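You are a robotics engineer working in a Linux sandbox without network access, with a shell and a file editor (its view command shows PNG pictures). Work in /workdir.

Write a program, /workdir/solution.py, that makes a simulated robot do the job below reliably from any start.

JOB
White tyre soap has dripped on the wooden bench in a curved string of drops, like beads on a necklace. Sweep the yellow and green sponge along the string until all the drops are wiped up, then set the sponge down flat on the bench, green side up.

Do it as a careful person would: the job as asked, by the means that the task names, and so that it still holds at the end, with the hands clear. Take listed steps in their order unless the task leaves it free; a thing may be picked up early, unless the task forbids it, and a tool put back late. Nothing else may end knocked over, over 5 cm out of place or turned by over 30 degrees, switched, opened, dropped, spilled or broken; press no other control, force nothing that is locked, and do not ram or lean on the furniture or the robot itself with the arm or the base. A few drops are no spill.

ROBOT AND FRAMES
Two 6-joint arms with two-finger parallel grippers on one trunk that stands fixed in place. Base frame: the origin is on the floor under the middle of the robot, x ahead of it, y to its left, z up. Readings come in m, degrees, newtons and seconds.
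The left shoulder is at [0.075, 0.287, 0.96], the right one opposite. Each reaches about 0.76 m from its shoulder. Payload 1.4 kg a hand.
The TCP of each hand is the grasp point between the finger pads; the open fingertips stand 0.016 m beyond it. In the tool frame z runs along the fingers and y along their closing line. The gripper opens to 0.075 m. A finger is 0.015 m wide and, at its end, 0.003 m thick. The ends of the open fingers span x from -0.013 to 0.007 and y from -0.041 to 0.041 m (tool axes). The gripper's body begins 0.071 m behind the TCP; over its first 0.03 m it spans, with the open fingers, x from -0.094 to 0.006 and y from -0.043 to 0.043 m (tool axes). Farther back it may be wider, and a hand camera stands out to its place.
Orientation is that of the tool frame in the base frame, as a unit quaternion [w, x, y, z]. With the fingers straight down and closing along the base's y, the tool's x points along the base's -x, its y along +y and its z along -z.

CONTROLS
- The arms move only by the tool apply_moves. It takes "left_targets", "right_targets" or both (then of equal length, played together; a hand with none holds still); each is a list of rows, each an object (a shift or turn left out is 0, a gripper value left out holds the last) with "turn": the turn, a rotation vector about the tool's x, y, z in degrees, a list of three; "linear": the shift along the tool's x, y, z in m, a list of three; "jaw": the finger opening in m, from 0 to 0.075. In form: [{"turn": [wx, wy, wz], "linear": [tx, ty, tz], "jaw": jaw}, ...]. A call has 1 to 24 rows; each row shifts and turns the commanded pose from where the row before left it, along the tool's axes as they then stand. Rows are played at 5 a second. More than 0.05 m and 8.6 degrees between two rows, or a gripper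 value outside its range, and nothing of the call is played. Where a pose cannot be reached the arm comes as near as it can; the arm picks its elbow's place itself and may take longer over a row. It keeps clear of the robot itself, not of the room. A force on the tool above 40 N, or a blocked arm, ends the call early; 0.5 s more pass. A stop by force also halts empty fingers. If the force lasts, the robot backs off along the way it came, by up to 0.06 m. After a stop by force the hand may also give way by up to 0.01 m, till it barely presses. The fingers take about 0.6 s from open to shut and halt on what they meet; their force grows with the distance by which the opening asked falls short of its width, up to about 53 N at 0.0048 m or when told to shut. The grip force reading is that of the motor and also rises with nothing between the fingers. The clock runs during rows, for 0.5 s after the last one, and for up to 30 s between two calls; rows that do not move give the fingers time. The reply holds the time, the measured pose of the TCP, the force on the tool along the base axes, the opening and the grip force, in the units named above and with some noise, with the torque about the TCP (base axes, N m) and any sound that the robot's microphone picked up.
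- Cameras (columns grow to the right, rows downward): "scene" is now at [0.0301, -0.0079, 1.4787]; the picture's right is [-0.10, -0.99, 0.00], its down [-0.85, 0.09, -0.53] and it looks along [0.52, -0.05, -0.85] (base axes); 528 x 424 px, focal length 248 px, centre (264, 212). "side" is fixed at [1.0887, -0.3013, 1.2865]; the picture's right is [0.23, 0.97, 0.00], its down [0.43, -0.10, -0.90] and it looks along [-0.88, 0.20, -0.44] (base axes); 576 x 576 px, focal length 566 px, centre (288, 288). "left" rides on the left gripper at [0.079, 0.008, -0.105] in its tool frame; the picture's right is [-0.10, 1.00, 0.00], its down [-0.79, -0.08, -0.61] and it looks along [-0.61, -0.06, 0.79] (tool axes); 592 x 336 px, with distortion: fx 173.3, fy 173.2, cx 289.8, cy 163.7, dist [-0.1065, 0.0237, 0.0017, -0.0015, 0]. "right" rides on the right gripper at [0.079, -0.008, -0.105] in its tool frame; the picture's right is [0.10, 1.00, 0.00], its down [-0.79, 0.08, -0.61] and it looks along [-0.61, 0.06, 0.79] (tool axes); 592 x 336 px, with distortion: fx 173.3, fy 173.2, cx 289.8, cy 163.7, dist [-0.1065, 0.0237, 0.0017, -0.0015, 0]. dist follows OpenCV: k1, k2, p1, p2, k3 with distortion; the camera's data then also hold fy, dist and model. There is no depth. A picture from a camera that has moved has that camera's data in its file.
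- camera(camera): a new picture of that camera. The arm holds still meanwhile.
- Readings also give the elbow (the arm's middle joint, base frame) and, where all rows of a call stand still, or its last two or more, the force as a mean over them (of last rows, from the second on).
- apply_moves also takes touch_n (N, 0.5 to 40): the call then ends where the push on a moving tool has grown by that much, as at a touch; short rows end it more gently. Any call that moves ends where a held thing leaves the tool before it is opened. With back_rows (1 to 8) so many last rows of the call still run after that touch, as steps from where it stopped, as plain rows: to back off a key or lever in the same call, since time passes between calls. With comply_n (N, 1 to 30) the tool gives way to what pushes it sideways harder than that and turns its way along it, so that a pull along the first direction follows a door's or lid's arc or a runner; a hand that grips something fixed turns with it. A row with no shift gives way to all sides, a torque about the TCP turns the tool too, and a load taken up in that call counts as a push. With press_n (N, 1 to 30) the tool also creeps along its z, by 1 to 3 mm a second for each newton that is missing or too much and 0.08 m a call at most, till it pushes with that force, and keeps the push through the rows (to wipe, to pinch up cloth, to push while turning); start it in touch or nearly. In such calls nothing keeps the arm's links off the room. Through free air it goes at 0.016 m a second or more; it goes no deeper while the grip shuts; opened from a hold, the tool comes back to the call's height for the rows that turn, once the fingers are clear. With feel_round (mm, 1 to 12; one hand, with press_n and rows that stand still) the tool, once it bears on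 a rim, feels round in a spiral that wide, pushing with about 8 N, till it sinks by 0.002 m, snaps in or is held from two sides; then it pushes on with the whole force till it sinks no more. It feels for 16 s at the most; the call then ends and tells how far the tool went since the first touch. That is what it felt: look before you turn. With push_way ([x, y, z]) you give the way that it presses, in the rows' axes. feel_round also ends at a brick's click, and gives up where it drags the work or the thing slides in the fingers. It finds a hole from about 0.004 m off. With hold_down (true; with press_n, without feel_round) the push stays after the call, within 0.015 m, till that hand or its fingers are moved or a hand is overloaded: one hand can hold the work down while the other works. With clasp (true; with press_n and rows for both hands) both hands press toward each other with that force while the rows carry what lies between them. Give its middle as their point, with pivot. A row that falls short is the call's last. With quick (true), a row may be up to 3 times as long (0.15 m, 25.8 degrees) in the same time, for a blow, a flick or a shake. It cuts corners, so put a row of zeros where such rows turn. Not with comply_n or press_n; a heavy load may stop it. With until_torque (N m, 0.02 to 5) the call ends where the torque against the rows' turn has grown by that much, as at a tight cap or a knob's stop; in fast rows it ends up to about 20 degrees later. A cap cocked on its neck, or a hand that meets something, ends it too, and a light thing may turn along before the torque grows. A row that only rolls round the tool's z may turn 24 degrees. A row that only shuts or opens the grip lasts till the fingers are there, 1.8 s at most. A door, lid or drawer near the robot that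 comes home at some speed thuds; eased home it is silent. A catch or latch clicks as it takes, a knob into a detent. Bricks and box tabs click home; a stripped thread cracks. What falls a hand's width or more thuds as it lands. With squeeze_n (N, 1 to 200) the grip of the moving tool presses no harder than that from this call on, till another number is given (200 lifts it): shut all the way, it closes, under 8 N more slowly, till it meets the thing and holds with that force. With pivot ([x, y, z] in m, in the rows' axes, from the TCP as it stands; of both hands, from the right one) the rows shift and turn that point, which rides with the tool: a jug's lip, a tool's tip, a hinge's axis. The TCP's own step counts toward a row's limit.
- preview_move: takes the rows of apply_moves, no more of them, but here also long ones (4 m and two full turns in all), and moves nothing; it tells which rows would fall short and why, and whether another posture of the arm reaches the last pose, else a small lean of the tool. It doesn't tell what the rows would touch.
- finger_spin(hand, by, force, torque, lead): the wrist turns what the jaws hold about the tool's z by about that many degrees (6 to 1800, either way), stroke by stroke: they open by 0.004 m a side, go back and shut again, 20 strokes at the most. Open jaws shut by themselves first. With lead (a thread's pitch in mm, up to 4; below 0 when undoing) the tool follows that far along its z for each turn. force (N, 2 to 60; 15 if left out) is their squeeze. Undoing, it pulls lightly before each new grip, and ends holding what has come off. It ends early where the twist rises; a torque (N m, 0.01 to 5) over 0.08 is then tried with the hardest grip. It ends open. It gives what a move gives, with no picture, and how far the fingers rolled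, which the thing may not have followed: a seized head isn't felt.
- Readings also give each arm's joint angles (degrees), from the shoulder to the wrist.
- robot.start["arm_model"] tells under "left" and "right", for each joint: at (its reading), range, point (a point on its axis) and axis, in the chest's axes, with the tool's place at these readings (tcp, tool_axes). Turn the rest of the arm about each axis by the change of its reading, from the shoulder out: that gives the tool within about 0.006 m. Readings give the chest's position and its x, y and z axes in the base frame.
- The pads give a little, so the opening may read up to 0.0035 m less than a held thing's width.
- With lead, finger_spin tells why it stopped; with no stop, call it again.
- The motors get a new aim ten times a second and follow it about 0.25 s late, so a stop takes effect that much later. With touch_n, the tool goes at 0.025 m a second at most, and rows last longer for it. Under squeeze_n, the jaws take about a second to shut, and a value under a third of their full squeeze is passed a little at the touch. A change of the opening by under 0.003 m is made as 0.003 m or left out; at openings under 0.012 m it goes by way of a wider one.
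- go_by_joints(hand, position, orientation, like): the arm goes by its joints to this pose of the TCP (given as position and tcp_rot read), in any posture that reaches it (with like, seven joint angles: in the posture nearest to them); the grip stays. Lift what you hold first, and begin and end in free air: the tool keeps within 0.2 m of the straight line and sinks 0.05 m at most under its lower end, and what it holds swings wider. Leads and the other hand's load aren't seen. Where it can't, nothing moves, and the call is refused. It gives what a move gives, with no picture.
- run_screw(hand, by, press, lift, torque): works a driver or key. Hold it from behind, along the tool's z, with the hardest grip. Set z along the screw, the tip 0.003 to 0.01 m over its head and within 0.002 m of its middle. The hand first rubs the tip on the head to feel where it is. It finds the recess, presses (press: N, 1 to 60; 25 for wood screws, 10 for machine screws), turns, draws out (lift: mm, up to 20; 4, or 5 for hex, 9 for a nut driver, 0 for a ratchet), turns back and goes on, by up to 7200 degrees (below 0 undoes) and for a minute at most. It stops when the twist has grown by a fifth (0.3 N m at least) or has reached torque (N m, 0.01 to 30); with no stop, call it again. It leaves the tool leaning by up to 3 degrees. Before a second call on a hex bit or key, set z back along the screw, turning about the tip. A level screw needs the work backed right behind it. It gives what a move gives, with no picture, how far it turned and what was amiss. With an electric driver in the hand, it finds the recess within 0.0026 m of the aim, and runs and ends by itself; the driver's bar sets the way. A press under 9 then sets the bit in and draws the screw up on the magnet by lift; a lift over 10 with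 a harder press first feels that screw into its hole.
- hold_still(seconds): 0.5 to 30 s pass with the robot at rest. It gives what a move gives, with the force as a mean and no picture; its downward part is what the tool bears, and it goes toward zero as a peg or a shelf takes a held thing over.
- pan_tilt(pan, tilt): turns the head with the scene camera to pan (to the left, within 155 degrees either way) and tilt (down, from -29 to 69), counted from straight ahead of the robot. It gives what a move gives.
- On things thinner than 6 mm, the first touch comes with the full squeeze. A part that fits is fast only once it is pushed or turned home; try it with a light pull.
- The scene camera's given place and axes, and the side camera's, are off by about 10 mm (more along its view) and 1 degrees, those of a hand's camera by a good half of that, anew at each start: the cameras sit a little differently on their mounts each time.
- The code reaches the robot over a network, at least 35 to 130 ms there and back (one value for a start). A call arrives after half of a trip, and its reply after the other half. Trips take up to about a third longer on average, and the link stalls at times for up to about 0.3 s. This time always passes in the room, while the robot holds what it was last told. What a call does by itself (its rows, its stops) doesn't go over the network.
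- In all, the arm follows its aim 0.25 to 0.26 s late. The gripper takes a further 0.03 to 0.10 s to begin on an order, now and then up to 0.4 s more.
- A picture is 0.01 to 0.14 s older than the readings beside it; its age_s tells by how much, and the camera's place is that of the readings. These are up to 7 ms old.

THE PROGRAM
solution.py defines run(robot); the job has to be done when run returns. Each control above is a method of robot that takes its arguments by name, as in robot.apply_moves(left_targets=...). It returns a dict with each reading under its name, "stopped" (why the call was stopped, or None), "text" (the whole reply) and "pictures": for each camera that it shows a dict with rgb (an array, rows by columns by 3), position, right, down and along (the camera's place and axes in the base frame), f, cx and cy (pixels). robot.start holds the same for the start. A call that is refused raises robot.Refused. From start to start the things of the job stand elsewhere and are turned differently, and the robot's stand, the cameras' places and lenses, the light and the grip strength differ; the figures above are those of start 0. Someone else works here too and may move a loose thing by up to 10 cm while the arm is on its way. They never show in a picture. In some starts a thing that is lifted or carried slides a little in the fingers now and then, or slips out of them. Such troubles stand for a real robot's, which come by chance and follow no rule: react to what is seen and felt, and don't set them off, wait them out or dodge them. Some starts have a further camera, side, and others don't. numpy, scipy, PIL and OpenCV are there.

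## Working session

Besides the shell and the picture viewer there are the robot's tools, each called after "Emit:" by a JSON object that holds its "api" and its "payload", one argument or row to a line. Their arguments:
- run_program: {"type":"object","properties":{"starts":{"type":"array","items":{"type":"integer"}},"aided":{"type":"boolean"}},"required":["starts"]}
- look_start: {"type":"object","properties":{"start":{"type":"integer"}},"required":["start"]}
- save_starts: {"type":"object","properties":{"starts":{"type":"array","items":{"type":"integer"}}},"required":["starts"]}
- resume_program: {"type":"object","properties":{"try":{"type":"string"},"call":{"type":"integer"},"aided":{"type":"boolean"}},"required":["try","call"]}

Start 0 reads:
clock: 0.0
left_position: [0.2592, 0.0822, 0.9876]
left_tcp_rot: [-0.003, 0.003, 1.0, 0.007]
left_ft_force: [0.1, 0.6, -0.6]
left_torque: [0.0, 0.01, -0.02]
left_opening: 0.0749
left_grip_force: 0.0
left_joint angles: [42.1, 12.7, 0.0, 88.7, 79.4, 90.3, 41.8]
left_elbow: [0.1178, 0.2481, 1.217]
right_position: [0.2579, -0.4657, 0.9864]
right_tcp_rot: [-0.004, 0.001, 1.0, -0.004]
right_ft_force: [-0.4, 0.3, 0.5]
right_torque: [-0.04, 0.01, -0.02]
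right_opening: 0.0749
right_grip_force: 0.1
right_joint angles: [-34.0, 4.8, 0.0, 98.3, 77.1, 90.7, -33.9]
right_elbow: [0.0951, -0.3231, 1.2229]
chest position: [0.0001, -0.0, 0.9598]
chest axes: [[1.0, 0.0, 0.0], [0.0, 1.0, 0.0], [0.0, 0.0, 1.0]]
head pan, tilt: [-5.9, 58.3]
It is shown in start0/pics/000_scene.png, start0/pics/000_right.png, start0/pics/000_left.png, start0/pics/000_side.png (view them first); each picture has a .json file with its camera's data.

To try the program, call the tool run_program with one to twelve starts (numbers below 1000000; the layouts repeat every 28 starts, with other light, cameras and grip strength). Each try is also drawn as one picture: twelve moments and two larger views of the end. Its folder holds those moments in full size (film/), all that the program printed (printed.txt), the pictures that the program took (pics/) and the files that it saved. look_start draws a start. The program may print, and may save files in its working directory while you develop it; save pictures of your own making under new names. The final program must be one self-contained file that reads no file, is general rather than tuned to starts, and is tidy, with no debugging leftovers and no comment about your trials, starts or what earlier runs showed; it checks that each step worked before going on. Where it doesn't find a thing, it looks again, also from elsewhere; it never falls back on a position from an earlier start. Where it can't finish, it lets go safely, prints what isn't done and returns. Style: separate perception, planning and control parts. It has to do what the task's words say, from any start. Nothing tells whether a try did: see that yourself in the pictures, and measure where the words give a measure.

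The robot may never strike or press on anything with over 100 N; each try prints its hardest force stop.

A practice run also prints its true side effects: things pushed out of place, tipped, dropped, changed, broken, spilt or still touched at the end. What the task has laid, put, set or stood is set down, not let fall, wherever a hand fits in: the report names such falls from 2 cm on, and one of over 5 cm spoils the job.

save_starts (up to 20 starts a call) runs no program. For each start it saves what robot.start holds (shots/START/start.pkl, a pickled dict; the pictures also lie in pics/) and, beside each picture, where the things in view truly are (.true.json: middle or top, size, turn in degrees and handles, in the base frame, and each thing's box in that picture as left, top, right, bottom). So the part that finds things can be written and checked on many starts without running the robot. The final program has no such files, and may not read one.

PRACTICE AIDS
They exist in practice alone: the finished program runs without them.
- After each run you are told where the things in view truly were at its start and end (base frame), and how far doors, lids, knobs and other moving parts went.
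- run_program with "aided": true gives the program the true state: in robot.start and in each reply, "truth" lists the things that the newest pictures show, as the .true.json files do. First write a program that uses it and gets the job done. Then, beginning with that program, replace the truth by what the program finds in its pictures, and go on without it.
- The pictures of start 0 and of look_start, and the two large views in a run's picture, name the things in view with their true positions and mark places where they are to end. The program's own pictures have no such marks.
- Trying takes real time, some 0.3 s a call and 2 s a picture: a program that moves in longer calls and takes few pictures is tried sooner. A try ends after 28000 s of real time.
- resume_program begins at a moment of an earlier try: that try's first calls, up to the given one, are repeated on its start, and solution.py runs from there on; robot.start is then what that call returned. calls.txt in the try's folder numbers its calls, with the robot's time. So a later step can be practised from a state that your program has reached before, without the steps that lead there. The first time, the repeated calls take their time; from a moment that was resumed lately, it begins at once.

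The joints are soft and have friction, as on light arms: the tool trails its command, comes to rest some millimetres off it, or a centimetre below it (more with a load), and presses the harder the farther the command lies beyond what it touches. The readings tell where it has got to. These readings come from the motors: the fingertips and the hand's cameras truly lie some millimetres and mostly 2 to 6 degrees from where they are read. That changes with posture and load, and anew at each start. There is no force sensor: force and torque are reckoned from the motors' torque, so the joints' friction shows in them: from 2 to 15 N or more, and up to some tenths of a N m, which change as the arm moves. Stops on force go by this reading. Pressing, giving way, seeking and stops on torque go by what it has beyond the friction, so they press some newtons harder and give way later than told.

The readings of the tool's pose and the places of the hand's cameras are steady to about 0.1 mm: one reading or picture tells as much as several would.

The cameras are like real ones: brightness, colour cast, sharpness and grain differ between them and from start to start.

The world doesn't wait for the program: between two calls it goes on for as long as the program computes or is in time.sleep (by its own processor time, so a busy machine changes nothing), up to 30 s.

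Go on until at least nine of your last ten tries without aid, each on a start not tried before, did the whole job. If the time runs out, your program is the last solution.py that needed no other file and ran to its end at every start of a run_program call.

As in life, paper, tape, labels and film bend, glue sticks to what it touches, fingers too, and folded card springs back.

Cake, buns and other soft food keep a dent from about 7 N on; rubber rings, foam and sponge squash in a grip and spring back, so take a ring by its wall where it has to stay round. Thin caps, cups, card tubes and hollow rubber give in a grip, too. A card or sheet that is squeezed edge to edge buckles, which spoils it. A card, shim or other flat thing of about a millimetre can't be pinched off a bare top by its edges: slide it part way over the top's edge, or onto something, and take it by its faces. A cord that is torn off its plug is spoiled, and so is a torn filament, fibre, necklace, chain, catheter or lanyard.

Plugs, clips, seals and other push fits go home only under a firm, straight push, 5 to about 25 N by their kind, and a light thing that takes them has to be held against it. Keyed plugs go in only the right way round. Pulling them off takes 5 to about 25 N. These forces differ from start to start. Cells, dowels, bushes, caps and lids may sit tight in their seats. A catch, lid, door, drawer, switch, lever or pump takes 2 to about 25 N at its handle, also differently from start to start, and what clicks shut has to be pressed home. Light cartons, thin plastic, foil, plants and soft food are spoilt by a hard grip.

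```bash
cd /workdir; ls -laR . | head -50; cat start0/pics/*.json; nproc; python3 -c "import cv2, scipy, numpy; print(cv2.__version__, scipy.__version__, numpy.__version__)"
```

```text
.:
total 16
drwxr-xr-x  4 agent agent 4096 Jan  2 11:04 .
drwxr-xr-x 22 root  root  4096 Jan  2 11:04 ..
drwxr-xr-x  2 agent agent 4096 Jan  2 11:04 pics
drwxr-xr-x  3 agent agent 4096 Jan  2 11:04 start0

./pics:
total 8
drwxr-xr-x 2 agent agent 4096 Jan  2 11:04 .
drwxr-xr-x 4 agent agent 4096 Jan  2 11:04 ..

./start0:
total 12
drwxr-xr-x 3 agent agent 4096 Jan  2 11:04 .
drwxr-xr-x 4 agent agent 4096 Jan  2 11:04 ..
drwxr-xr-x 2 agent agent 4096 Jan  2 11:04 pics

./start0/pics:
total 1384
drwxr-xr-x 2 agent agent   4096 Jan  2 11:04 .
drwxr-xr-x 3 agent agent   4096 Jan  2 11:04 ..
-rw-r--r-- 1 agent agent    277 Jan  1  1970 000_left.json
-rw-r--r-- 1 agent agent 286255 Jan  1  1970 000_left.png
-rw-r--r-- 1 agent agent    279 Jan  1  1970 000_right.json
-rw-r--r-- 1 agent agent 253006 Jan  1  1970 000_right.png
-rw-r--r-- 1 agent agent    200 Jan  1  1970 000_scene.json
-rw-r--r-- 1 agent agent 357307 Jan  1  1970 000_scene.png
-rw-r--r-- 1 agent agent    198 Jan  1  1970 000_side.json
-rw-r--r-- 1 agent agent 488302 Jan  1  1970 000_side.png
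{"position": [0.1811, 0.0872, 1.0934], "right": [0.1024, 0.9946, 0.0123], "down": [0.791, -0.0889, 0.6054], "along": [0.6032, -0.0523, -0.7958], "f": 173.3, "cx": 289.8, "cy": 163.7, "fy": 173.2, "dist": [-0.1065, 0.0237, 0.0017, -0.0015, 0], "model": "radial", "age_s": 0.046}{"position": [0.1792, -0.4724, 1.0917], "right": [-0.0958, 0.9953, -0.0088], "down": [0.7931, 0.0816, 0.6035], "along": [0.6015, 0.0508, -0.7973], "f": 173.3, "cx": 289.8, "cy": 163.7, "fy": 173.2, "dist": [-0.1065, 0.0237, 0.0017, -0.0015, 0], "model": "radial", "age_s": 0.036}{"position": [0.0301, -0.0079, 1.4787], "right": [-0.1024, -0.9947, 0.0], "down": [-0.8463, 0.0871, -0.5256], "along": [0.5228, -0.0538, -0.8508], "f": 247.8, "cx": 264.0, "cy": 212.0, "age_s": 0.044}{"position": [1.0887, -0.3013, 1.2865], "right": [0.2253, 0.9743, 0.0], "down": [0.4273, -0.0988, -0.8987], "along": [-0.8756, 0.2025, -0.4386], "f": 565.6, "cx": 288.0, "cy": 288.0, "age_s": 0.046}2
4.12.0 1.16.1 2.3.5
```

View /workdir/start0/pics/000_scene.png

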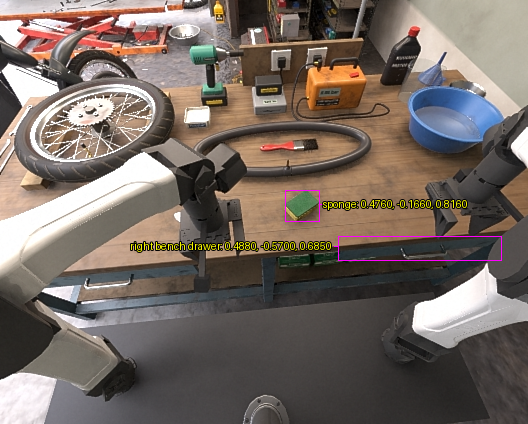

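View /workdir/start0/pics/000_right.png

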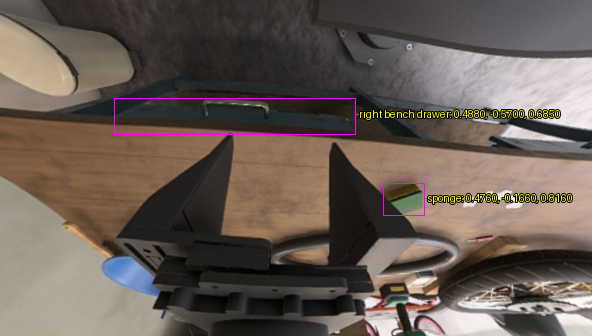

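View /workdir/start0/pics/000_left.png

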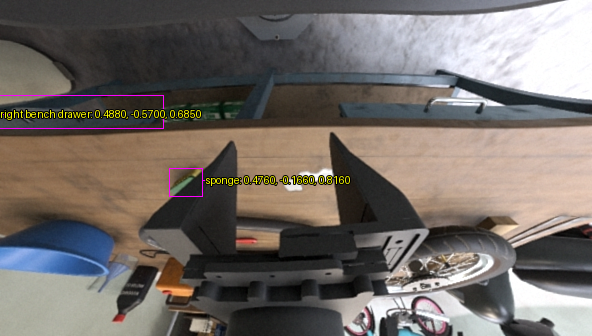

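View /workdir/start0/pics/000_side.png

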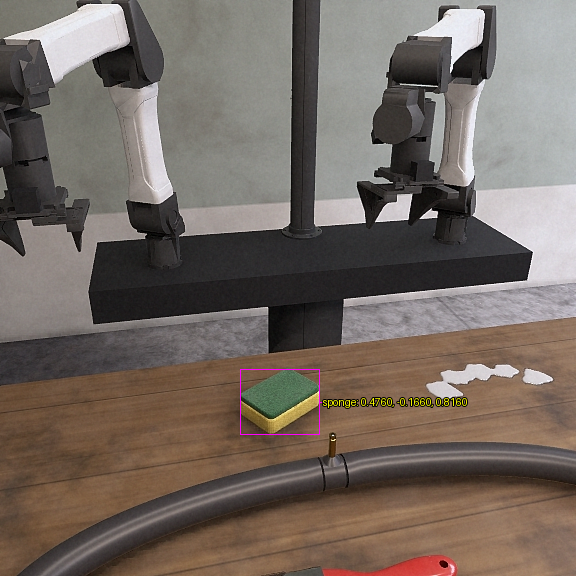

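Emit:
{"api": "save_starts", "payload": {
  "starts": [0,1,2,3,4,5,6,7,8,9,10,11,12,13,14,15,16,17,18,19]
}}

```text
shots/0: start.pkl, pics/000_scene.true.json, pics/000_right.true.json, pics/000_left.true.json, pics/000_side.true.json
shots/1: start.pkl, pics/000_scene.true.json, pics/000_right.true.json, pics/000_left.true.json, pics/000_side.true.json
shots/2: start.pkl, pics/000_scene.true.json, pics/000_right.true.json, pics/000_left.true.json, pics/000_side.true.json
shots/3: start.pkl, pics/000_scene.true.json, pics/000_right.true.json, pics/000_left.true.json, pics/000_side.true.json
shots/4: start.pkl, pics/000_scene.true.json, pics/000_right.true.json, pics/000_left.true.json, pics/000_side.true.json
shots/5: start.pkl, pics/000_scene.true.json, pics/000_right.true.json, pics/000_left.true.json, pics/000_side.true.json
shots/6: start.pkl, pics/000_scene.true.json, pics/000_right.true.json, pics/000_left.true.json, pics/000_side.true.json
shots/7: start.pkl, pics/000_scene.true.json, pics/000_right.true.json, pics/000_left.true.json, pics/000_side.true.json
shots/8: start.pkl, pics/000_scene.true.json, pics/000_right.true.json, pics/000_left.true.json, pics/000_side.true.json
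shots/9: start.pkl, pics/000_scene.true.json, pics/000_right.true.json, pics/000_left.true.json, pics/000_side.true.json
shots/10: start.pkl, pics/000_scene.true.json, pics/000_right.true.json, pics/000_left.true.json, pics/000_side.true.json
shots/11: start.pkl, pics/000_scene.true.json, pics/000_right.true.json, pics/000_left.true.json, pics/000_side.true.json
shots/12: start.pkl, pics/000_scene.true.json, pics/000_right.true.json, pics/000_left.true.json, pics/000_side.true.json
shots/13: start.pkl, pics/000_scene.true.json, pics/000_right.true.json, pics/000_left.true.json, pics/000_side.true.json
shots/14: start.pkl, pics/000_scene.true.json, pics/000_right.true.json, pics/000_left.true.json, pics/000_side.true.json
shots/15: start.pkl, pics/000_scene.true.json, pics/000_right.true.json, pics/000_left.true.json, pics/000_side.true.json
shots/16: start.pkl, pics/000_scene.true.json, pics/000_right.true.json, pics/000_left.true.json, pics/000_side.true.json
shots/17: start.pkl, pics/000_scene.true.json, pics/000_right.true.json, pics/000_left.true.json, pics/000_side.true.json
shots/18: start.pkl, pics/000_scene.true.json, pics/000_right.true.json, pics/000_left.true.json, pics/000_side.true.json
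shots/19: start.pkl, pics/000_scene.true.json, pics/000_right.true.json, pics/000_left.true.json, pics/000_side.true.json
```

```bash
cd /workdir; ls shots/0 shots/0/pics; for f in shots/0/pics/*.true.json; do echo $f; cat $f; echo; done; python3 -c "
import pickle
s=pickle.load(open('shots/0/start.pkl','rb'))
for k,v in s.items():
    if k=='pictures':
        for c,p in v.items(): print(c,{a:(b if a!='rgb' else b.shape) for a,b in p.items()})
    else: print(k,repr(v))
"
```

```text
shots/0:
pics
start.pkl

shots/0/pics:
000_left.json
000_left.png
000_left.true.json
000_right.json
000_right.png
000_right.true.json
000_scene.json
000_scene.png
000_scene.true.json
000_side.json
000_side.png
000_side.true.json
shots/0/pics/000_left.true.json
{"time_s": 0.0, "things": [{"name": "sponge", "centre": [0.476, -0.166, 0.816], "corners": [[0.525, -0.189, 0.803], [0.479, -0.112, 0.817], [0.427, -0.143, 0.803], [0.474, -0.22, 0.803]], "top_z": 0.832, "box": [169, 168, 202, 196]}, {"name": "right bench drawer", "centre": [0.488, -0.57, 0.685], "handles": [[0.31, -0.57, 0.7]], "moves": "slides", "axis": [-1.0, 0.0, 0.0], "now": 0.0, "shut_open": [0.0, 0.33], "box": [-134, 95, 163, 128]}]}
shots/0/pics/000_right.true.json
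{"time_s": 0.0, "things": [{"name": "sponge", "centre": [0.476, -0.166, 0.816], "corners": [[0.525, -0.189, 0.803], [0.479, -0.112, 0.817], [0.427, -0.143, 0.803], [0.474, -0.22, 0.803]], "top_z": 0.832, "box": [383, 183, 424, 215]}, {"name": "right bench drawer", "centre": [0.488, -0.57, 0.685], "handles": [[0.31, -0.57, 0.7]], "moves": "slides", "axis": [-1.0, 0.0, 0.0], "now": 0.0, "shut_open": [0.0, 0.33], "box": [114, 98, 355, 134]}]}
shots/0/pics/000_scene.true.json
{"time_s": 0.0, "things": [{"name": "sponge", "centre": [0.476, -0.166, 0.816], "corners": [[0.525, -0.189, 0.803], [0.479, -0.112, 0.817], [0.427, -0.143, 0.803], [0.474, -0.22, 0.803]], "top_z": 0.832, "box": [285, 190, 319, 221]}, {"name": "right bench drawer", "centre": [0.488, -0.57, 0.685], "handles": [[0.31, -0.57, 0.7]], "moves": "slides", "axis": [-1.0, 0.0, 0.0], "now": 0.0, "shut_open": [0.0, 0.33], "box": [338, 236, 501, 260]}]}
shots/0/pics/000_side.true.json
{"time_s": 0.0, "things": [{"name": "sponge", "centre": [0.476, -0.166, 0.816], "corners": [[0.525, -0.189, 0.803], [0.479, -0.112, 0.817], [0.427, -0.143, 0.803], [0.474, -0.22, 0.803]], "top_z": 0.832, "box": [240, 369, 319, 434]}, {"name": "right bench drawer", "centre": [0.488, -0.57, 0.685], "handles": [[0.31, -0.57, 0.7]], "moves": "slides", "axis": [-1.0, 0.0, 0.0], "now": 0.0, "shut_open": [0.0, 0.33]}]}
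stopped None
text 'clock: 0.0\nleft_position: [0.2592, 0.0822, 0.9876]\nleft_tcp_rot: [-0.003, 0.003, 1.0, 0.007]\nleft_ft_force: [0.1, 0.6, -0.6]\nleft_torque: [0.0, 0.01, -0.02]\nleft_opening: 0.0749\nleft_grip_force: 0.0\nleft_joint angles: [42.1, 12.7, 0.0, 88.7, 79.4, 90.3, 41.8]\nleft_elbow: [0.1178, 0.2481, 1.217]\nright_position: [0.2579, -0.4657, 0.9864]\nright_tcp_rot: [-0.004, 0.001, 1.0, -0.004]\nright_ft_force: [-0.4, 0.3, 0.5]\nright_torque: [-0.04, 0.01, -0.02]\nright_opening: 0.0749\nright_grip_force: 0.1\nright_joint angles: [-34.0, 4.8, 0.0, 98.3, 77.1, 90.7, -33.9]\nright_elbow: [0.0951, -0.3231, 1.2229]\nchest position: [0.0001, -0.0, 0.9598]\nchest axes: [[1.0, 0.0, 0.0], [0.0, 1.0, 0.0], [0.0, 0.0, 1.0]]\nhead pan, tilt: [-5.9, 58.3]'
clock 0.0
left_position [0.2592, 0.0822, 0.9876]
left_tcp_rot [-0.003, 0.003, 1.0, 0.007]
left_ft_force [0.1, 0.6, -0.6]
left_torque [0.0, 0.01, -0.02]
left_opening 0.0749
left_grip_force 0.0
left_joint angles [42.1, 12.7, 0.0, 88.7, 79.4, 90.3, 41.8]
left_elbow [0.1178, 0.2481, 1.217]
right_position [0.2579, -0.4657, 0.9864]
right_tcp_rot [-0.004, 0.001, 1.0, -0.004]
right_ft_force [-0.4, 0.3, 0.5]
right_torque [-0.04, 0.01, -0.02]
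right_opening 0.0749
right_grip_force 0.1
right_joint angles [-34.0, 4.8, 0.0, 98.3, 77.1, 90.7, -33.9]
right_elbow [0.0951, -0.3231, 1.2229]
chest position [0.0001, -0.0, 0.9598]
chest axes [[1.0, 0.0, 0.0], [0.0, 1.0, 0.0], [0.0, 0.0, 1.0]]
head pan, tilt [-5.9, 58.3]
scene {'position': array([ 0.0301, -0.0079,  1.4787]), 'right': array([-0.1024, -0.9947,  0.    ]), 'down': array([-0.8463,  0.0871, -0.5256]), 'along': array([ 0.5228, -0.0538, -0.8508]), 'f': 247.8, 'cx': 264.0, 'cy': 212.0, 'age_s': 0.044, 'rgb': (424, 528, 3)}
right {'position': array([ 0.1792, -0.4724,  1.0917]), 'right': array([-0.0958,  0.9953, -0.0088]), 'down': array([0.7931, 0.0816, 0.6035]), 'along': array([ 0.6015,  0.0508, -0.7973]), 'f': 173.3, 'cx': 289.8, 'cy': 163.7, 'fy': 173.2, 'dist': array([-0.1065,  0.0237,  0.0017, -0.0015,  0.    ]), 'model': 'radial', 'age_s': 0.036, 'rgb': (336, 592, 3)}
left {'position': array([0.1811, 0.0872, 1.0934]), 'right': array([0.1024, 0.9946, 0.0123]), 'down': array([ 0.791 , -0.0889,  0.6054]), 'along': array([ 0.6032, -0.0523, -0.7958]), 'f': 173.3, 'cx': 289.8, 'cy': 163.7, 'fy': 173.2, 'dist': array([-0.1065,  0.0237,  0.0017, -0.0015,  0.    ]), 'model': 'radial', 'age_s': 0.046, 'rgb': (336, 592, 3)}
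side {'position': array([ 1.0887, -0.3013,  1.2865]), 'right': array([0.2253, 0.9743, 0.    ]), 'down': array([ 0.4273, -0.0988, -0.8987]), 'along': array([-0.8756,  0.2025, -0.4386]), 'f': 565.6, 'cx': 288.0, 'cy': 288.0, 'age_s': 0.046, 'rgb': (576, 576, 3)}
arm_model {'left': {'at': [42.07, 12.74, 0.0, 88.69, 79.41, 90.34, 41.78], 'range': [[-148.0, 173.0], [-88.0, 118.0], [0.0, 0.0], [2.0, 175.0], [-88.0, 88.0], [2.0, 178.0], [-118.0, 118.0]], 'point': [[0.06, 0.3, -0.0409], [0.0748, 0.2866, 0.0], [0.0748, 0.2866, 0.0], [0.1181, 0.2476, 0.2575], [0.3052, 0.0787, 0.2677], [0.3337, 0.053, 0.1931], [0.3041, 0.08, 0.1584]], 'axis': [[0.0, 0.0, -1.0], [0.67, 0.7423, 0.0], [0.0, 0.0, 0.0], [0.67, 0.7423, 0.0], [0.67, 0.7423, 0.0], [0.7423, -0.6699, -0.0148], [0.007, -0.0144, 0.9999]], 'slides': [False, False, False, False, False, False, False], 'tcp': [0.2592, 0.0821, 0.0278], 'tool_axes': [[-1.0, 0.0049, 0.0071], [0.005, 0.9999, 0.0143], [-0.007, 0.0144, -0.9999]]}, 'right': {'at': [-34.01, 4.77, 0.0, 98.27, 77.15, 90.7, -33.92], 'range': [[-148.0, 173.0], [-88.0, 118.0], [0.0, 0.0], [2.0, 175.0], [-88.0, 88.0], [2.0, 178.0], [-118.0, 118.0]], 'point': [[0.06, -0.3, -0.0409], [0.0766, -0.3112, 0.0], [0.0766, -0.3112, 0.0], [0.0948, -0.3234, 0.2631], [0.3039, -0.4645, 0.2663], [0.3364, -0.4865, 0.1921], [0.3033, -0.4647, 0.157]], 'axis': [[0.0, 0.0, 1.0], [0.5593, 0.829, 0.0], [0.0, 0.0, 0.0], [0.5593, 0.829, 0.0], [0.5593, 0.829, 0.0], [-0.829, 0.5593, 0.0033], [-0.0096, -0.0083, -0.9999]], 'slides': [False, False, False, False, False, False, False], 'tcp': [0.2581, -0.4657, 0.0264], 'tool_axes': [[-1.0, 0.0015, 0.0096], [0.0014, 1.0, -0.0084], [-0.0096, -0.0083, -0.9999]]}}
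```

Emit:
{"api": "save_starts", "payload": {
  "starts": [20,21,22,23,24,25,26,27,28,29,30,31,32,33,34,35,36,37,38,39]
}}

```text
shots/20: start.pkl, pics/000_scene.true.json, pics/000_right.true.json, pics/000_left.true.json, pics/000_side.true.json
shots/21: start.pkl, pics/000_scene.true.json, pics/000_right.true.json, pics/000_left.true.json, pics/000_side.true.json
shots/22: start.pkl, pics/000_scene.true.json, pics/000_right.true.json, pics/000_left.true.json, pics/000_side.true.json
shots/23: start.pkl, pics/000_scene.true.json, pics/000_right.true.json, pics/000_left.true.json, pics/000_side.true.json
shots/24: start.pkl, pics/000_scene.true.json, pics/000_right.true.json, pics/000_left.true.json, pics/000_side.true.json
shots/25: start.pkl, pics/000_scene.true.json, pics/000_right.true.json, pics/000_left.true.json, pics/000_side.true.json
shots/26: start.pkl, pics/000_scene.true.json, pics/000_right.true.json, pics/000_left.true.json, pics/000_side.true.json
shots/27: start.pkl, pics/000_scene.true.json, pics/000_right.true.json, pics/000_left.true.json, pics/000_side.true.json
shots/28: start.pkl, pics/000_scene.true.json, pics/000_right.true.json, pics/000_left.true.json, pics/000_side.true.json
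shots/29: start.pkl, pics/000_scene.true.json, pics/000_right.true.json, pics/000_left.true.json, pics/000_side.true.json
shots/30: start.pkl, pics/000_scene.true.json, pics/000_right.true.json, pics/000_left.true.json, pics/000_side.true.json
shots/31: start.pkl, pics/000_scene.true.json, pics/000_right.true.json, pics/000_left.true.json, pics/000_side.true.json
shots/32: start.pkl, pics/000_scene.true.json, pics/000_right.true.json, pics/000_left.true.json, pics/000_side.true.json
shots/33: start.pkl, pics/000_scene.true.json, pics/000_right.true.json, pics/000_left.true.json, pics/000_side.true.json
shots/34: start.pkl, pics/000_scene.true.json, pics/000_right.true.json, pics/000_left.true.json, pics/000_side.true.json
shots/35: start.pkl, pics/000_scene.true.json, pics/000_right.true.json, pics/000_left.true.json, pics/000_side.true.json
shots/36: start.pkl, pics/000_scene.true.json, pics/000_right.true.json, pics/000_left.true.json, pics/000_side.true.json
shots/37: start.pkl, pics/000_scene.true.json, pics/000_right.true.json, pics/000_left.true.json, pics/000_side.true.json
shots/38: start.pkl, pics/000_scene.true.json, pics/000_right.true.json, pics/000_left.true.json, pics/000_side.true.json
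shots/39: start.pkl, pics/000_scene.true.json, pics/000_right.true.json, pics/000_left.true.json, pics/000_side.true.json
```

```bash
cd /workdir; mkdir -p dev; cat > dev/ov.py <<'E'
import pickle,json,numpy as np,cv2,os
for i in range(40):
    if not os.path.exists(f'shots/{i}/start.pkl'): continue
    s=pickle.load(open(f'shots/{i}/start.pkl','rb'))
    th={}
    for c in s['pictures']:
        for t in json.load(open(f'shots/{i}/pics/000_{c}.true.json'))['things']: th[t['name']]=t
    sp=th.get('sponge')
    d=''
    if sp:
        c=np.array(sp['corners'])[:,:2]
        e=[c[1]-c[0],c[2]-c[1]]
        d=f"{sp['centre']} top {sp['top_z']} {np.linalg.norm(e[0]):.3f} {np.linalg.norm(e[1]):.3f} ang {np.degrees(np.arctan2(*e[0][::-1])):.0f}"
    print(i,list(s['pictures']),s['left_position'],s['right_position'],s['chest position'],s['head pan, tilt'],d,[k for k in th if k!='sponge'])
for k in range(3):
    ims=[]
    for i in range(k*12,k*12+12):
        im=cv2.imread(f'shots/{i}/pics/000_scene.png')
        if im is None: im=np.zeros((424,528,3),np.uint8)
        im=cv2.resize(im,(528,424))
        cv2.putText(im,str(i),(5,25),0,0.9,(0,255,255),2); ims.append(im)
    cv2.imwrite(f'dev/ov{k}.png',np.vstack([np.hstack(ims[j:j+3]) for j in range(0,12,3)]))
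E
python3 dev/ov.py
```

```text
0 ['scene', 'right', 'left', 'side'] [0.2592, 0.0822, 0.9876] [0.2579, -0.4657, 0.9864] [0.0001, -0.0, 0.9598] [-5.9, 58.3] [0.476, -0.166, 0.816] top 0.832 0.090 0.061 ang 121 ['right bench drawer']
1 ['scene', 'right', 'left', 'side'] [0.3091, 0.1265, 0.9892] [0.2943, -0.1562, 0.9879] [0.0, 0.0001, 0.96] [-9.0, 46.2] [0.567, -0.088, 0.816] top 0.832 0.089 0.060 ang 107 ['new inner tube valve', 'red valve tool']
2 ['scene', 'right', 'left', 'side'] [0.2615, 0.0811, 0.9885] [0.2916, -0.1611, 0.9882] [0.0001, -0.0, 0.96] [-22.2, 60.6] [0.499, -0.069, 0.816] top 0.832 0.060 0.090 ang 170 ['new inner tube valve', 'red valve tool']
3 ['scene', 'right', 'left', 'side'] [0.2539, 0.0981, 1.0172] [0.2775, -0.186, 1.0238] [-0.0001, 0.0001, 0.9599] [-4.9, 64.9] [0.436, -0.143, 0.816] top 0.832 0.090 0.059 ang 114 ['new inner tube valve']
4 ['scene', 'right', 'left', 'side'] [0.2827, 0.1766, 1.0116] [0.2597, -0.0861, 0.9876] [0.0001, -0.0001, 0.9598] [5.7, 57.1] [0.554, -0.028, 0.816] top 0.832 0.090 0.060 ang 125 []
5 ['scene', 'right', 'left', 'side'] [0.2695, 0.0491, 0.9886] [0.3202, -0.2306, 0.9885] [0.0001, 0.0, 0.96] [-31.1, 61.7] [0.432, -0.281, 0.816] top 0.832 0.059 0.090 ang 164 ['new inner tube valve']
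6 ['scene', 'right', 'left', 'side'] [0.24, 0.1287, 1.0335] [0.2665, -0.4609, 0.9873] [0.0001, -0.0, 0.96] [11.7, 59.0] [0.482, -0.139, 0.816] top 0.832 0.060 0.089 ang 155 ['right bench drawer']
7 ['scene', 'right', 'left', 'side'] [0.2476, 0.1137, 1.0321] [0.2652, -0.4571, 0.9852] [-0.0001, 0.0001, 0.96] [-14.8, 56.3] [0.562, -0.078, 0.816] top 0.832 0.089 0.060 ang 122 ['right bench drawer']
8 ['scene', 'right', 'left', 'side'] [0.305, 0.132, 0.9888] [0.2617, -0.0776, 0.9886] [-0.0, 0.0001, 0.9599] [-2.9, 50.0] [0.575, -0.013, 0.816] top 0.832 0.061 0.089 ang 99 []
9 ['scene', 'right', 'left', 'side'] [0.2594, 0.0869, 0.9882] [0.304, -0.1471, 0.9923] [0.0001, -0.0, 0.9599] [-8.5, 60.6] [0.535, -0.128, 0.816] top 0.832 0.090 0.060 ang 119 []
10 ['scene', 'right', 'left', 'side'] [0.2584, 0.0849, 1.0282] [0.239, -0.484, 1.03] [0.0, 0.0001, 0.9599] [-16.5, 45.8] [0.583, -0.236, 0.816] top 0.832 0.061 0.090 ang 158 []
11 ['scene', 'right', 'left', 'side'] [0.2593, 0.0806, 0.9893] [0.3068, -0.1286, 0.9883] [-0.0001, -0.0001, 0.9599] [-19.9, 56.4] [0.411, -0.076, 0.816] top 0.832 0.089 0.060 ang 138 ['new inner tube valve', 'red valve tool', 'new inner tube', 'soap brush', 'fourteenth length of the rear tyre bead', 'left bench drawer', 'fifteenth length of the rear tyre bead']
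12 ['scene', 'right', 'left', 'side'] [0.3275, 0.2185, 0.9884] [0.2771, -0.441, 0.9881] [-0.0001, -0.0002, 0.9599] [-4.4, 68.8] [0.368, -0.016, 0.816] top 0.832 0.059 0.090 ang 158 ['red valve tool', 'left bench drawer', 'right bench drawer', 'fourteenth length of the rear tyre bead', 'thirteenth length of the rear tyre bead']
13 ['scene', 'right', 'left', 'side'] [0.2992, 0.1486, 0.9881] [0.2618, -0.4603, 1.0083] [0.0001, 0.0001, 0.96] [3.3, 61.8] [0.504, -0.143, 0.816] top 0.832 0.060 0.090 ang 147 ['right bench drawer', 'red valve tool']
14 ['scene', 'right', 'left', 'side'] [0.2595, 0.0826, 1.0116] [0.2552, -0.4712, 0.9864] [-0.0001, 0.0, 0.9599] [-24.4, 51.6] [0.523, -0.092, 0.816] top 0.832 0.090 0.060 ang 153 []
15 ['scene', 'right', 'left', 'side'] [0.289, 0.1647, 0.9881] [0.3067, -0.1299, 0.9866] [0.0001, -0.0, 0.9599] [14.9, 64.9] [0.483, -0.042, 0.816] top 0.832 0.090 0.060 ang 119 ['new inner tube valve']
16 ['scene', 'right', 'left', 'side'] [0.2605, 0.0841, 0.9884] [0.2448, -0.4836, 0.9865] [0.0002, -0.0002, 0.96] [-7.5, 44.2] [0.5, -0.207, 0.816] top 0.832 0.061 0.090 ang 121 ['right bench drawer']
17 ['scene', 'right', 'left', 'side'] [0.253, 0.1045, 1.0297] [0.307, -0.1304, 0.9889] [0.0001, -0.0001, 0.9598] [-7.9, 56.9] [0.444, -0.084, 0.816] top 0.832 0.090 0.060 ang 146 ['new inner tube valve', 'new inner tube', 'red valve tool', 'soap brush']
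18 ['scene', 'right', 'left', 'side'] [0.3052, 0.1395, 0.9883] [0.2513, -0.4757, 0.9871] [0.0001, 0.0, 0.9601] [-5.7, 55.5] [0.504, -0.169, 0.816] top 0.832 0.061 0.090 ang 171 []
19 ['scene', 'right', 'left', 'side'] [0.2621, 0.0729, 0.9887] [0.2976, -0.1487, 0.988] [-0.0001, -0.0, 0.9602] [-19.7, 48.9] [0.475, -0.112, 0.816] top 0.832 0.059 0.090 ang 160 ['new inner tube valve']
20 ['scene', 'right', 'left', 'side'] [0.3102, 0.1181, 0.9889] [0.2877, -0.1688, 0.9881] [-0.0001, 0.0, 0.9601] [-3.1, 41.4] [0.591, -0.099, 0.816] top 0.832 0.090 0.059 ang 168 ['new inner tube valve', 'red valve tool']
21 ['scene', 'right', 'left', 'side'] [0.2425, 0.1236, 1.0324] [0.2581, -0.465, 1.0191] [-0.0001, 0.0002, 0.9601] [-10.5, 52.7] [0.589, -0.123, 0.816] top 0.832 0.060 0.090 ang 170 []
22 ['scene', 'right', 'left', 'side'] [0.3038, 0.1352, 0.9887] [0.2713, -0.45, 1.0242] [-0.0, -0.0, 0.9601] [-0.7, 58.4] [0.414, -0.099, 0.816] top 0.832 0.059 0.090 ang 147 ['red valve tool', 'right bench drawer']
23 ['scene', 'right', 'left', 'side'] [0.2926, 0.1575, 0.9885] [0.2821, -0.4326, 0.9852] [0.0, -0.0001, 0.9599] [11.5, 53.2] [0.568, 0.002, 0.816] top 0.832 0.089 0.060 ang 162 ['right bench drawer']
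24 ['scene', 'right', 'left', 'side'] [0.2605, 0.0766, 0.9886] [0.2798, -0.1815, 1.0086] [-0.0, -0.0, 0.9599] [-20.3, 55.0] [0.47, -0.164, 0.816] top 0.832 0.060 0.090 ang 146 ['new inner tube valve']
25 ['scene', 'right', 'left', 'side'] [0.2647, 0.0723, 1.0171] [0.2308, -0.4956, 0.9869] [-0.0, 0.0001, 0.96] [-3.1, 65.2] [0.476, -0.226, 0.816] top 0.832 0.059 0.089 ang 106 []
26 ['scene', 'right', 'left', 'side'] [0.3117, 0.1163, 0.9891] [0.2508, -0.478, 0.9898] [0.0001, 0.0001, 0.9602] [6.7, 56.5] [0.55, -0.126, 0.816] top 0.832 0.089 0.059 ang 103 ['red valve tool']
27 ['scene', 'right', 'left', 'side'] [0.2997, 0.1459, 0.989] [0.2596, -0.4685, 0.9866] [-0.0001, 0.0001, 0.96] [1.3, 45.7] [0.54, -0.175, 0.816] top 0.832 0.090 0.061 ang 121 ['right bench drawer', 'red valve tool']
28 ['scene', 'right', 'left', 'side'] [0.2931, 0.1526, 0.9883] [0.2588, -0.4669, 0.9865] [0.0001, -0.0, 0.96] [1.5, 50.1] [0.476, -0.166, 0.816] top 0.832 0.090 0.061 ang 121 ['right bench drawer', 'red valve tool']
29 ['scene', 'right', 'left', 'side'] [0.3073, 0.1286, 0.9891] [0.2916, -0.1574, 0.9879] [0.0001, 0.0001, 0.9598] [19.3, 46.1] [0.567, -0.088, 0.816] top 0.832 0.089 0.060 ang 107 ['new inner tube valve', 'red valve tool']
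30 ['scene', 'right', 'left', 'side'] [0.2949, 0.152, 1.0237] [0.3052, -0.1318, 0.988] [-0.0001, -0.0001, 0.96] [-21.5, 63.5] [0.499, -0.069, 0.816] top 0.832 0.060 0.090 ang 170 ['new inner tube valve', 'red valve tool', 'left bench drawer']
31 ['scene', 'right', 'left', 'side'] [0.3126, 0.1129, 0.9893] [0.3343, -0.2104, 0.9885] [-0.0001, 0.0003, 0.96] [-12.8, 61.2] [0.436, -0.143, 0.816] top 0.832 0.090 0.059 ang 114 ['new inner tube valve', 'red valve tool']
32 ['scene', 'right', 'left', 'side'] [0.2815, 0.1766, 1.0177] [0.2789, -0.4381, 1.0076] [0.0, 0.0001, 0.96] [21.5, 62.9] [0.554, -0.028, 0.816] top 0.832 0.090 0.060 ang 125 ['right bench drawer']
33 ['scene', 'right', 'left', 'side'] [0.2725, 0.024, 0.989] [0.2929, -0.2647, 0.9881] [0.0001, -0.0, 0.96] [-2.4, 59.9] [0.432, -0.281, 0.816] top 0.832 0.059 0.090 ang 164 ['new inner tube valve']
34 ['scene', 'right', 'left', 'side'] [0.3096, 0.1244, 0.989] [0.2648, -0.4615, 0.9873] [-0.0, 0.0001, 0.9599] [9.9, 60.3] [0.482, -0.139, 0.816] top 0.832 0.060 0.089 ang 155 ['right bench drawer', 'red valve tool', 'new inner tube valve']
35 ['scene', 'right', 'left', 'side'] [0.3112, 0.118, 0.9889] [0.3072, -0.1314, 0.9884] [0.0, -0.0, 0.96] [13.0, 59.0] [0.562, -0.078, 0.816] top 0.832 0.089 0.060 ang 122 ['new inner tube valve']
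36 ['scene', 'right', 'left', 'side'] [0.357, 0.2243, 0.9889] [0.3069, -0.1309, 0.9887] [0.0001, 0.0001, 0.96] [19.9, 47.2] [0.575, -0.013, 0.816] top 0.832 0.061 0.089 ang 99 ['red valve tool', 'left bench drawer', 'new inner tube valve', 'fourteenth length of the rear tyre bead', 'thirteenth length of the rear tyre bead']
37 ['scene', 'right', 'left', 'side'] [0.3152, 0.1055, 0.9888] [0.3314, -0.2136, 0.9884] [-0.0, -0.0001, 0.9599] [-8.1, 47.7] [0.535, -0.128, 0.816] top 0.832 0.090 0.060 ang 119 ['new inner tube valve', 'red valve tool']
38 ['scene', 'right', 'left', 'side'] [0.2668, 0.0576, 0.9888] [0.2409, -0.4866, 0.9901] [0.0001, 0.0002, 0.9601] [-6.0, 44.0] [0.583, -0.236, 0.816] top 0.832 0.061 0.090 ang 158 ['right bench drawer']
39 ['scene', 'right', 'left', 'side'] [0.3087, 0.131, 0.9885] [0.2912, -0.1631, 0.9882] [0.0, 0.0001, 0.9601] [-22.9, 65.7] [0.411, -0.076, 0.816] top 0.832 0.089 0.060 ang 138 ['new inner tube valve', 'red valve tool', 'fourteenth length of the rear tyre bead', 'thirteenth length of the rear tyre bead', 'fifteenth length of the rear tyre bead', 'left bench drawer', 'new inner tube', 'soap brush', 'valve cap']
```

View /workdir/dev/ov0.png

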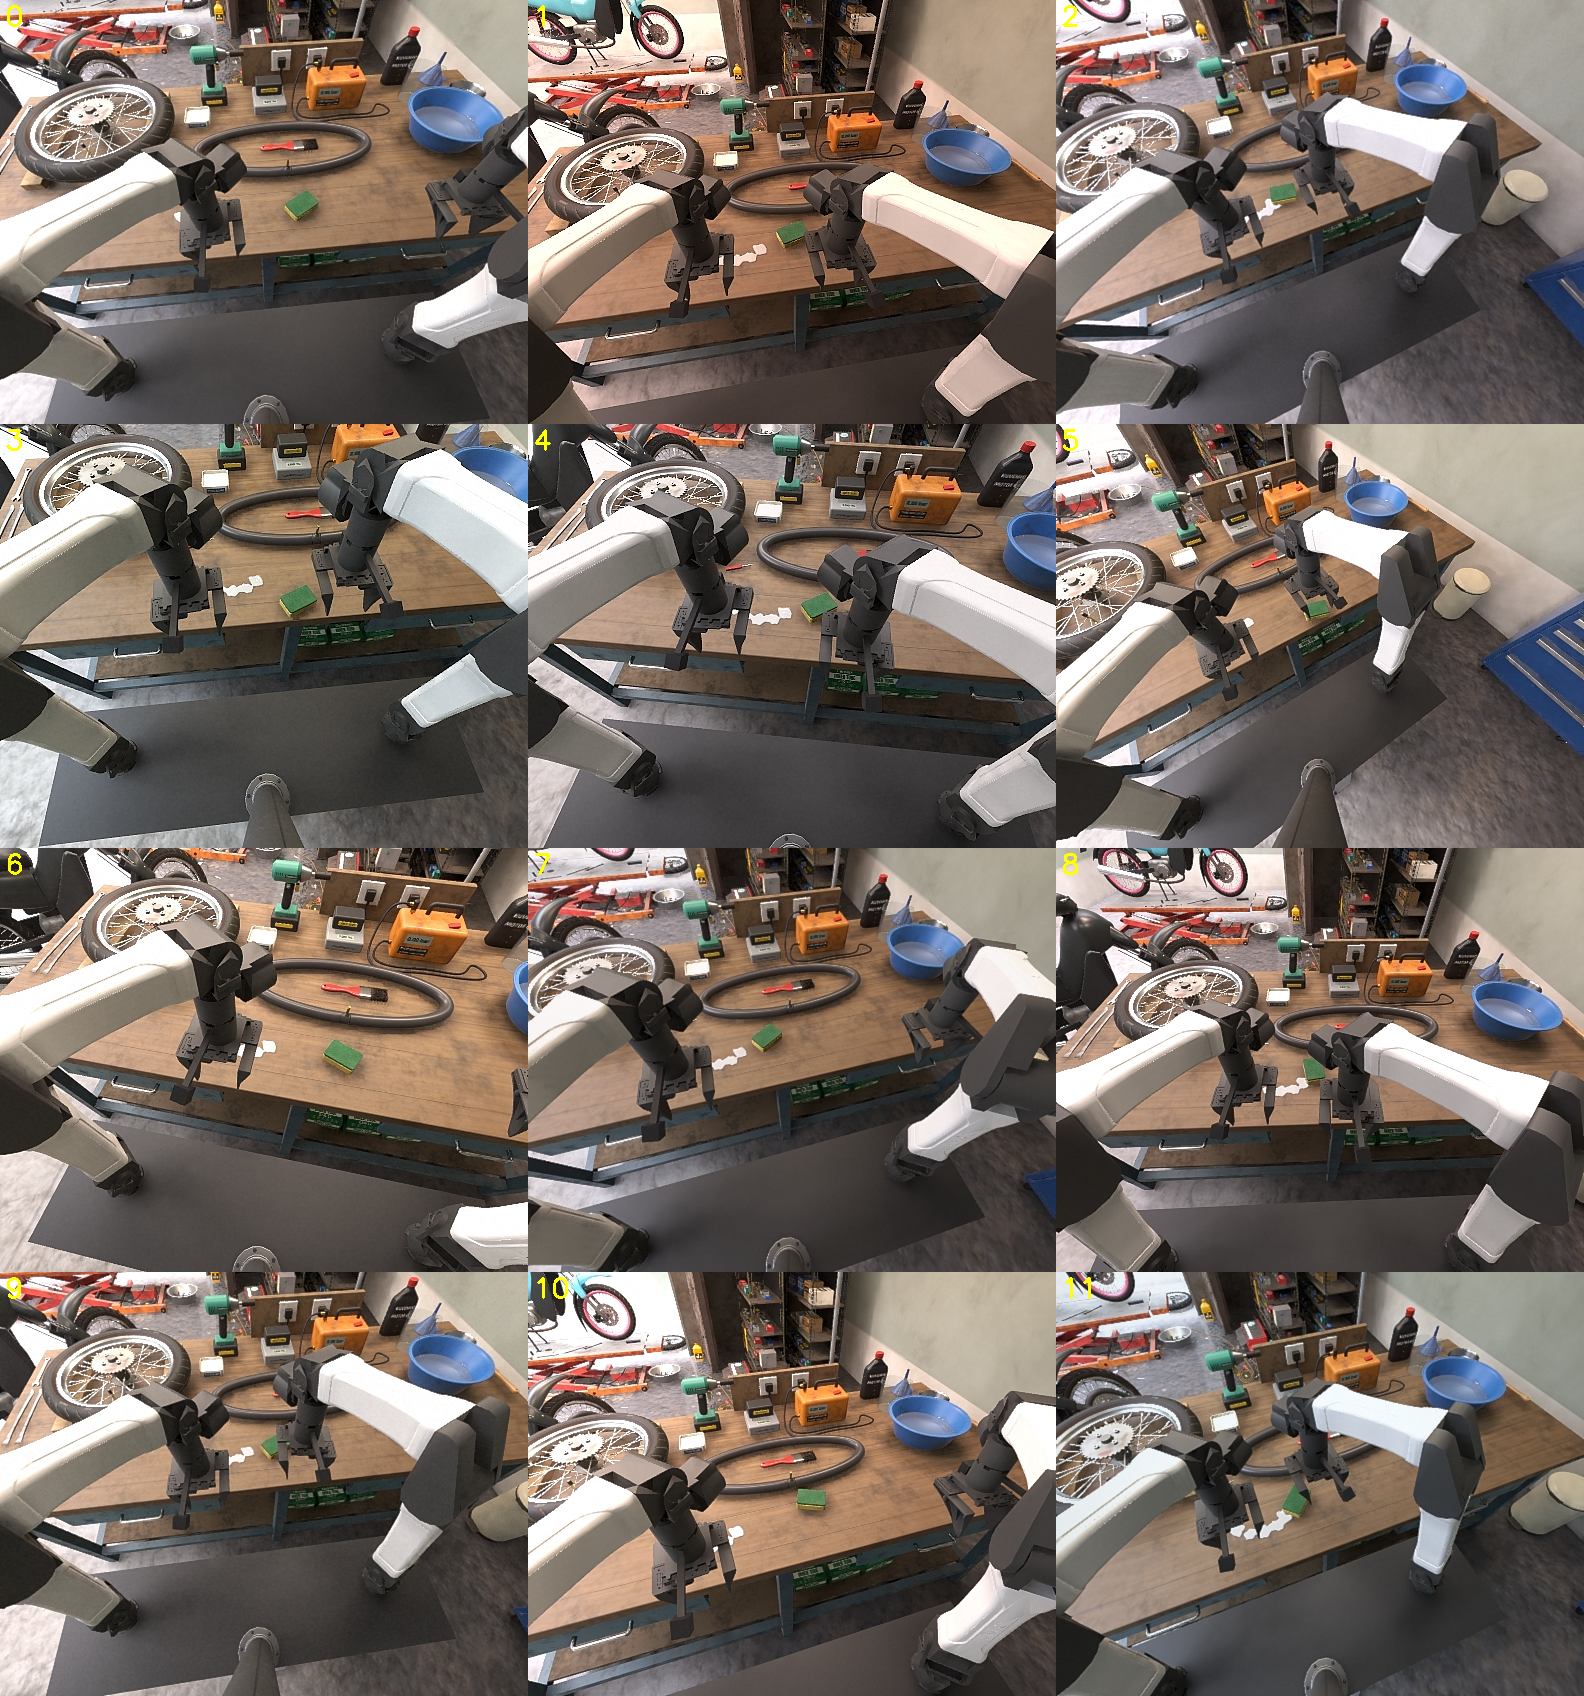

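```bash
cd /workdir; cat > dev/ov2.py <<'E'
import numpy as np,cv2
for k in range(2):
    ims=[]
    for i in range(k*14,k*14+14):
        im=cv2.imread(f'shots/{i}/pics/000_side.png')
        im=cv2.resize(im,(400,400),interpolation=cv2.INTER_AREA)
        cv2.putText(im,str(i),(5,25),0,0.9,(0,255,255),2); ims.append(im)
    ims+= [np.zeros_like(im)]*2
    cv2.imwrite(f'dev/sv{k}.png',np.vstack([np.hstack(ims[j:j+4]) for j in range(0,16,4)]))
E
python3 dev/ov2.py; cat shots/39/pics/000_side.true.json
```

```text
{"time_s": 0.0, "things": [{"name": "sponge", "centre": [0.411, -0.076, 0.816], "corners": [[0.464, -0.084, 0.803], [0.398, -0.024, 0.803], [0.358, -0.069, 0.803], [0.424, -0.128, 0.817]], "top_z": 0.832, "box": [96, 441, 210, 516]}, {"name": "new inner tube valve", "centre": [0.524, -0.24, 0.836], "size": [0.028, 0.036, 0.072], "yaw": -90.0, "tilt": 1, "foot_top_z": [0.8, 0.873]}, {"name": "red valve tool", "centre": [0.56, 0.149, 0.806], "size": [0.092, 0.014, 0.012], "yaw": -70.0, "tilt": 0, "foot_top_z": [0.8, 0.812]}, {"name": "fourteenth length of the rear tyre bead", "centre": [0.602, 0.321, 0.898], "moves": "turns", "axis": [0.56, -0.83, 0.0], "pivot": [0.587, 0.311, 0.904], "now": -0.0, "shut_open": [0.0, 85.0]}, {"name": "thirteenth length of the rear tyre bead", "centre": [0.567, 0.405, 0.898], "moves": "turns", "axis": [0.19, -0.98, 0.0], "pivot": [0.55, 0.401, 0.904], "now": -0.0, "shut_open": [0.0, 85.0]}, {"name": "fifteenth length of the rear tyre bead", "centre": [0.666, 0.257, 0.898], "moves": "turns", "axis": [0.83, -0.56, 0.0], "pivot": [0.656, 0.242, 0.904], "now": -0.0, "shut_open": [0.0, 85.0]}, {"name": "left bench drawer", "centre": [0.388, 0.37, 0.685], "handles": [[0.21, 0.37, 0.7]], "moves": "slides", "axis": [-1.0, 0.0, 0.0], "now":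 0.0, "shut_open": [0.0, 0.33]}, {"name": "new inner tube", "centre": [0.644, -0.24, 0.819], "corners": [[0.684, -0.549, 0.819], [0.684, 0.069, 0.819], [0.592, 0.053, 0.819], [0.592, -0.534, 0.819]], "top_z": 0.819, "box": [0, 473, 68, 576]}, {"name": "soap brush", "centre": [0.66, -0.27, 0.808], "size": [0.22, 0.051, 0.017], "yaw": -90.0, "tilt": 0, "foot_top_z": [0.8, 0.817], "handles": [[0.66, -0.206, 0.808]]}, {"name": "valve cap", "centre": [0.624, 0.435, 0.915], "size": [0.013, 0.012, 0.015], "yaw": -90.0, "tilt": 0, "foot_top_z": [0.907, 0.922]}]}
```

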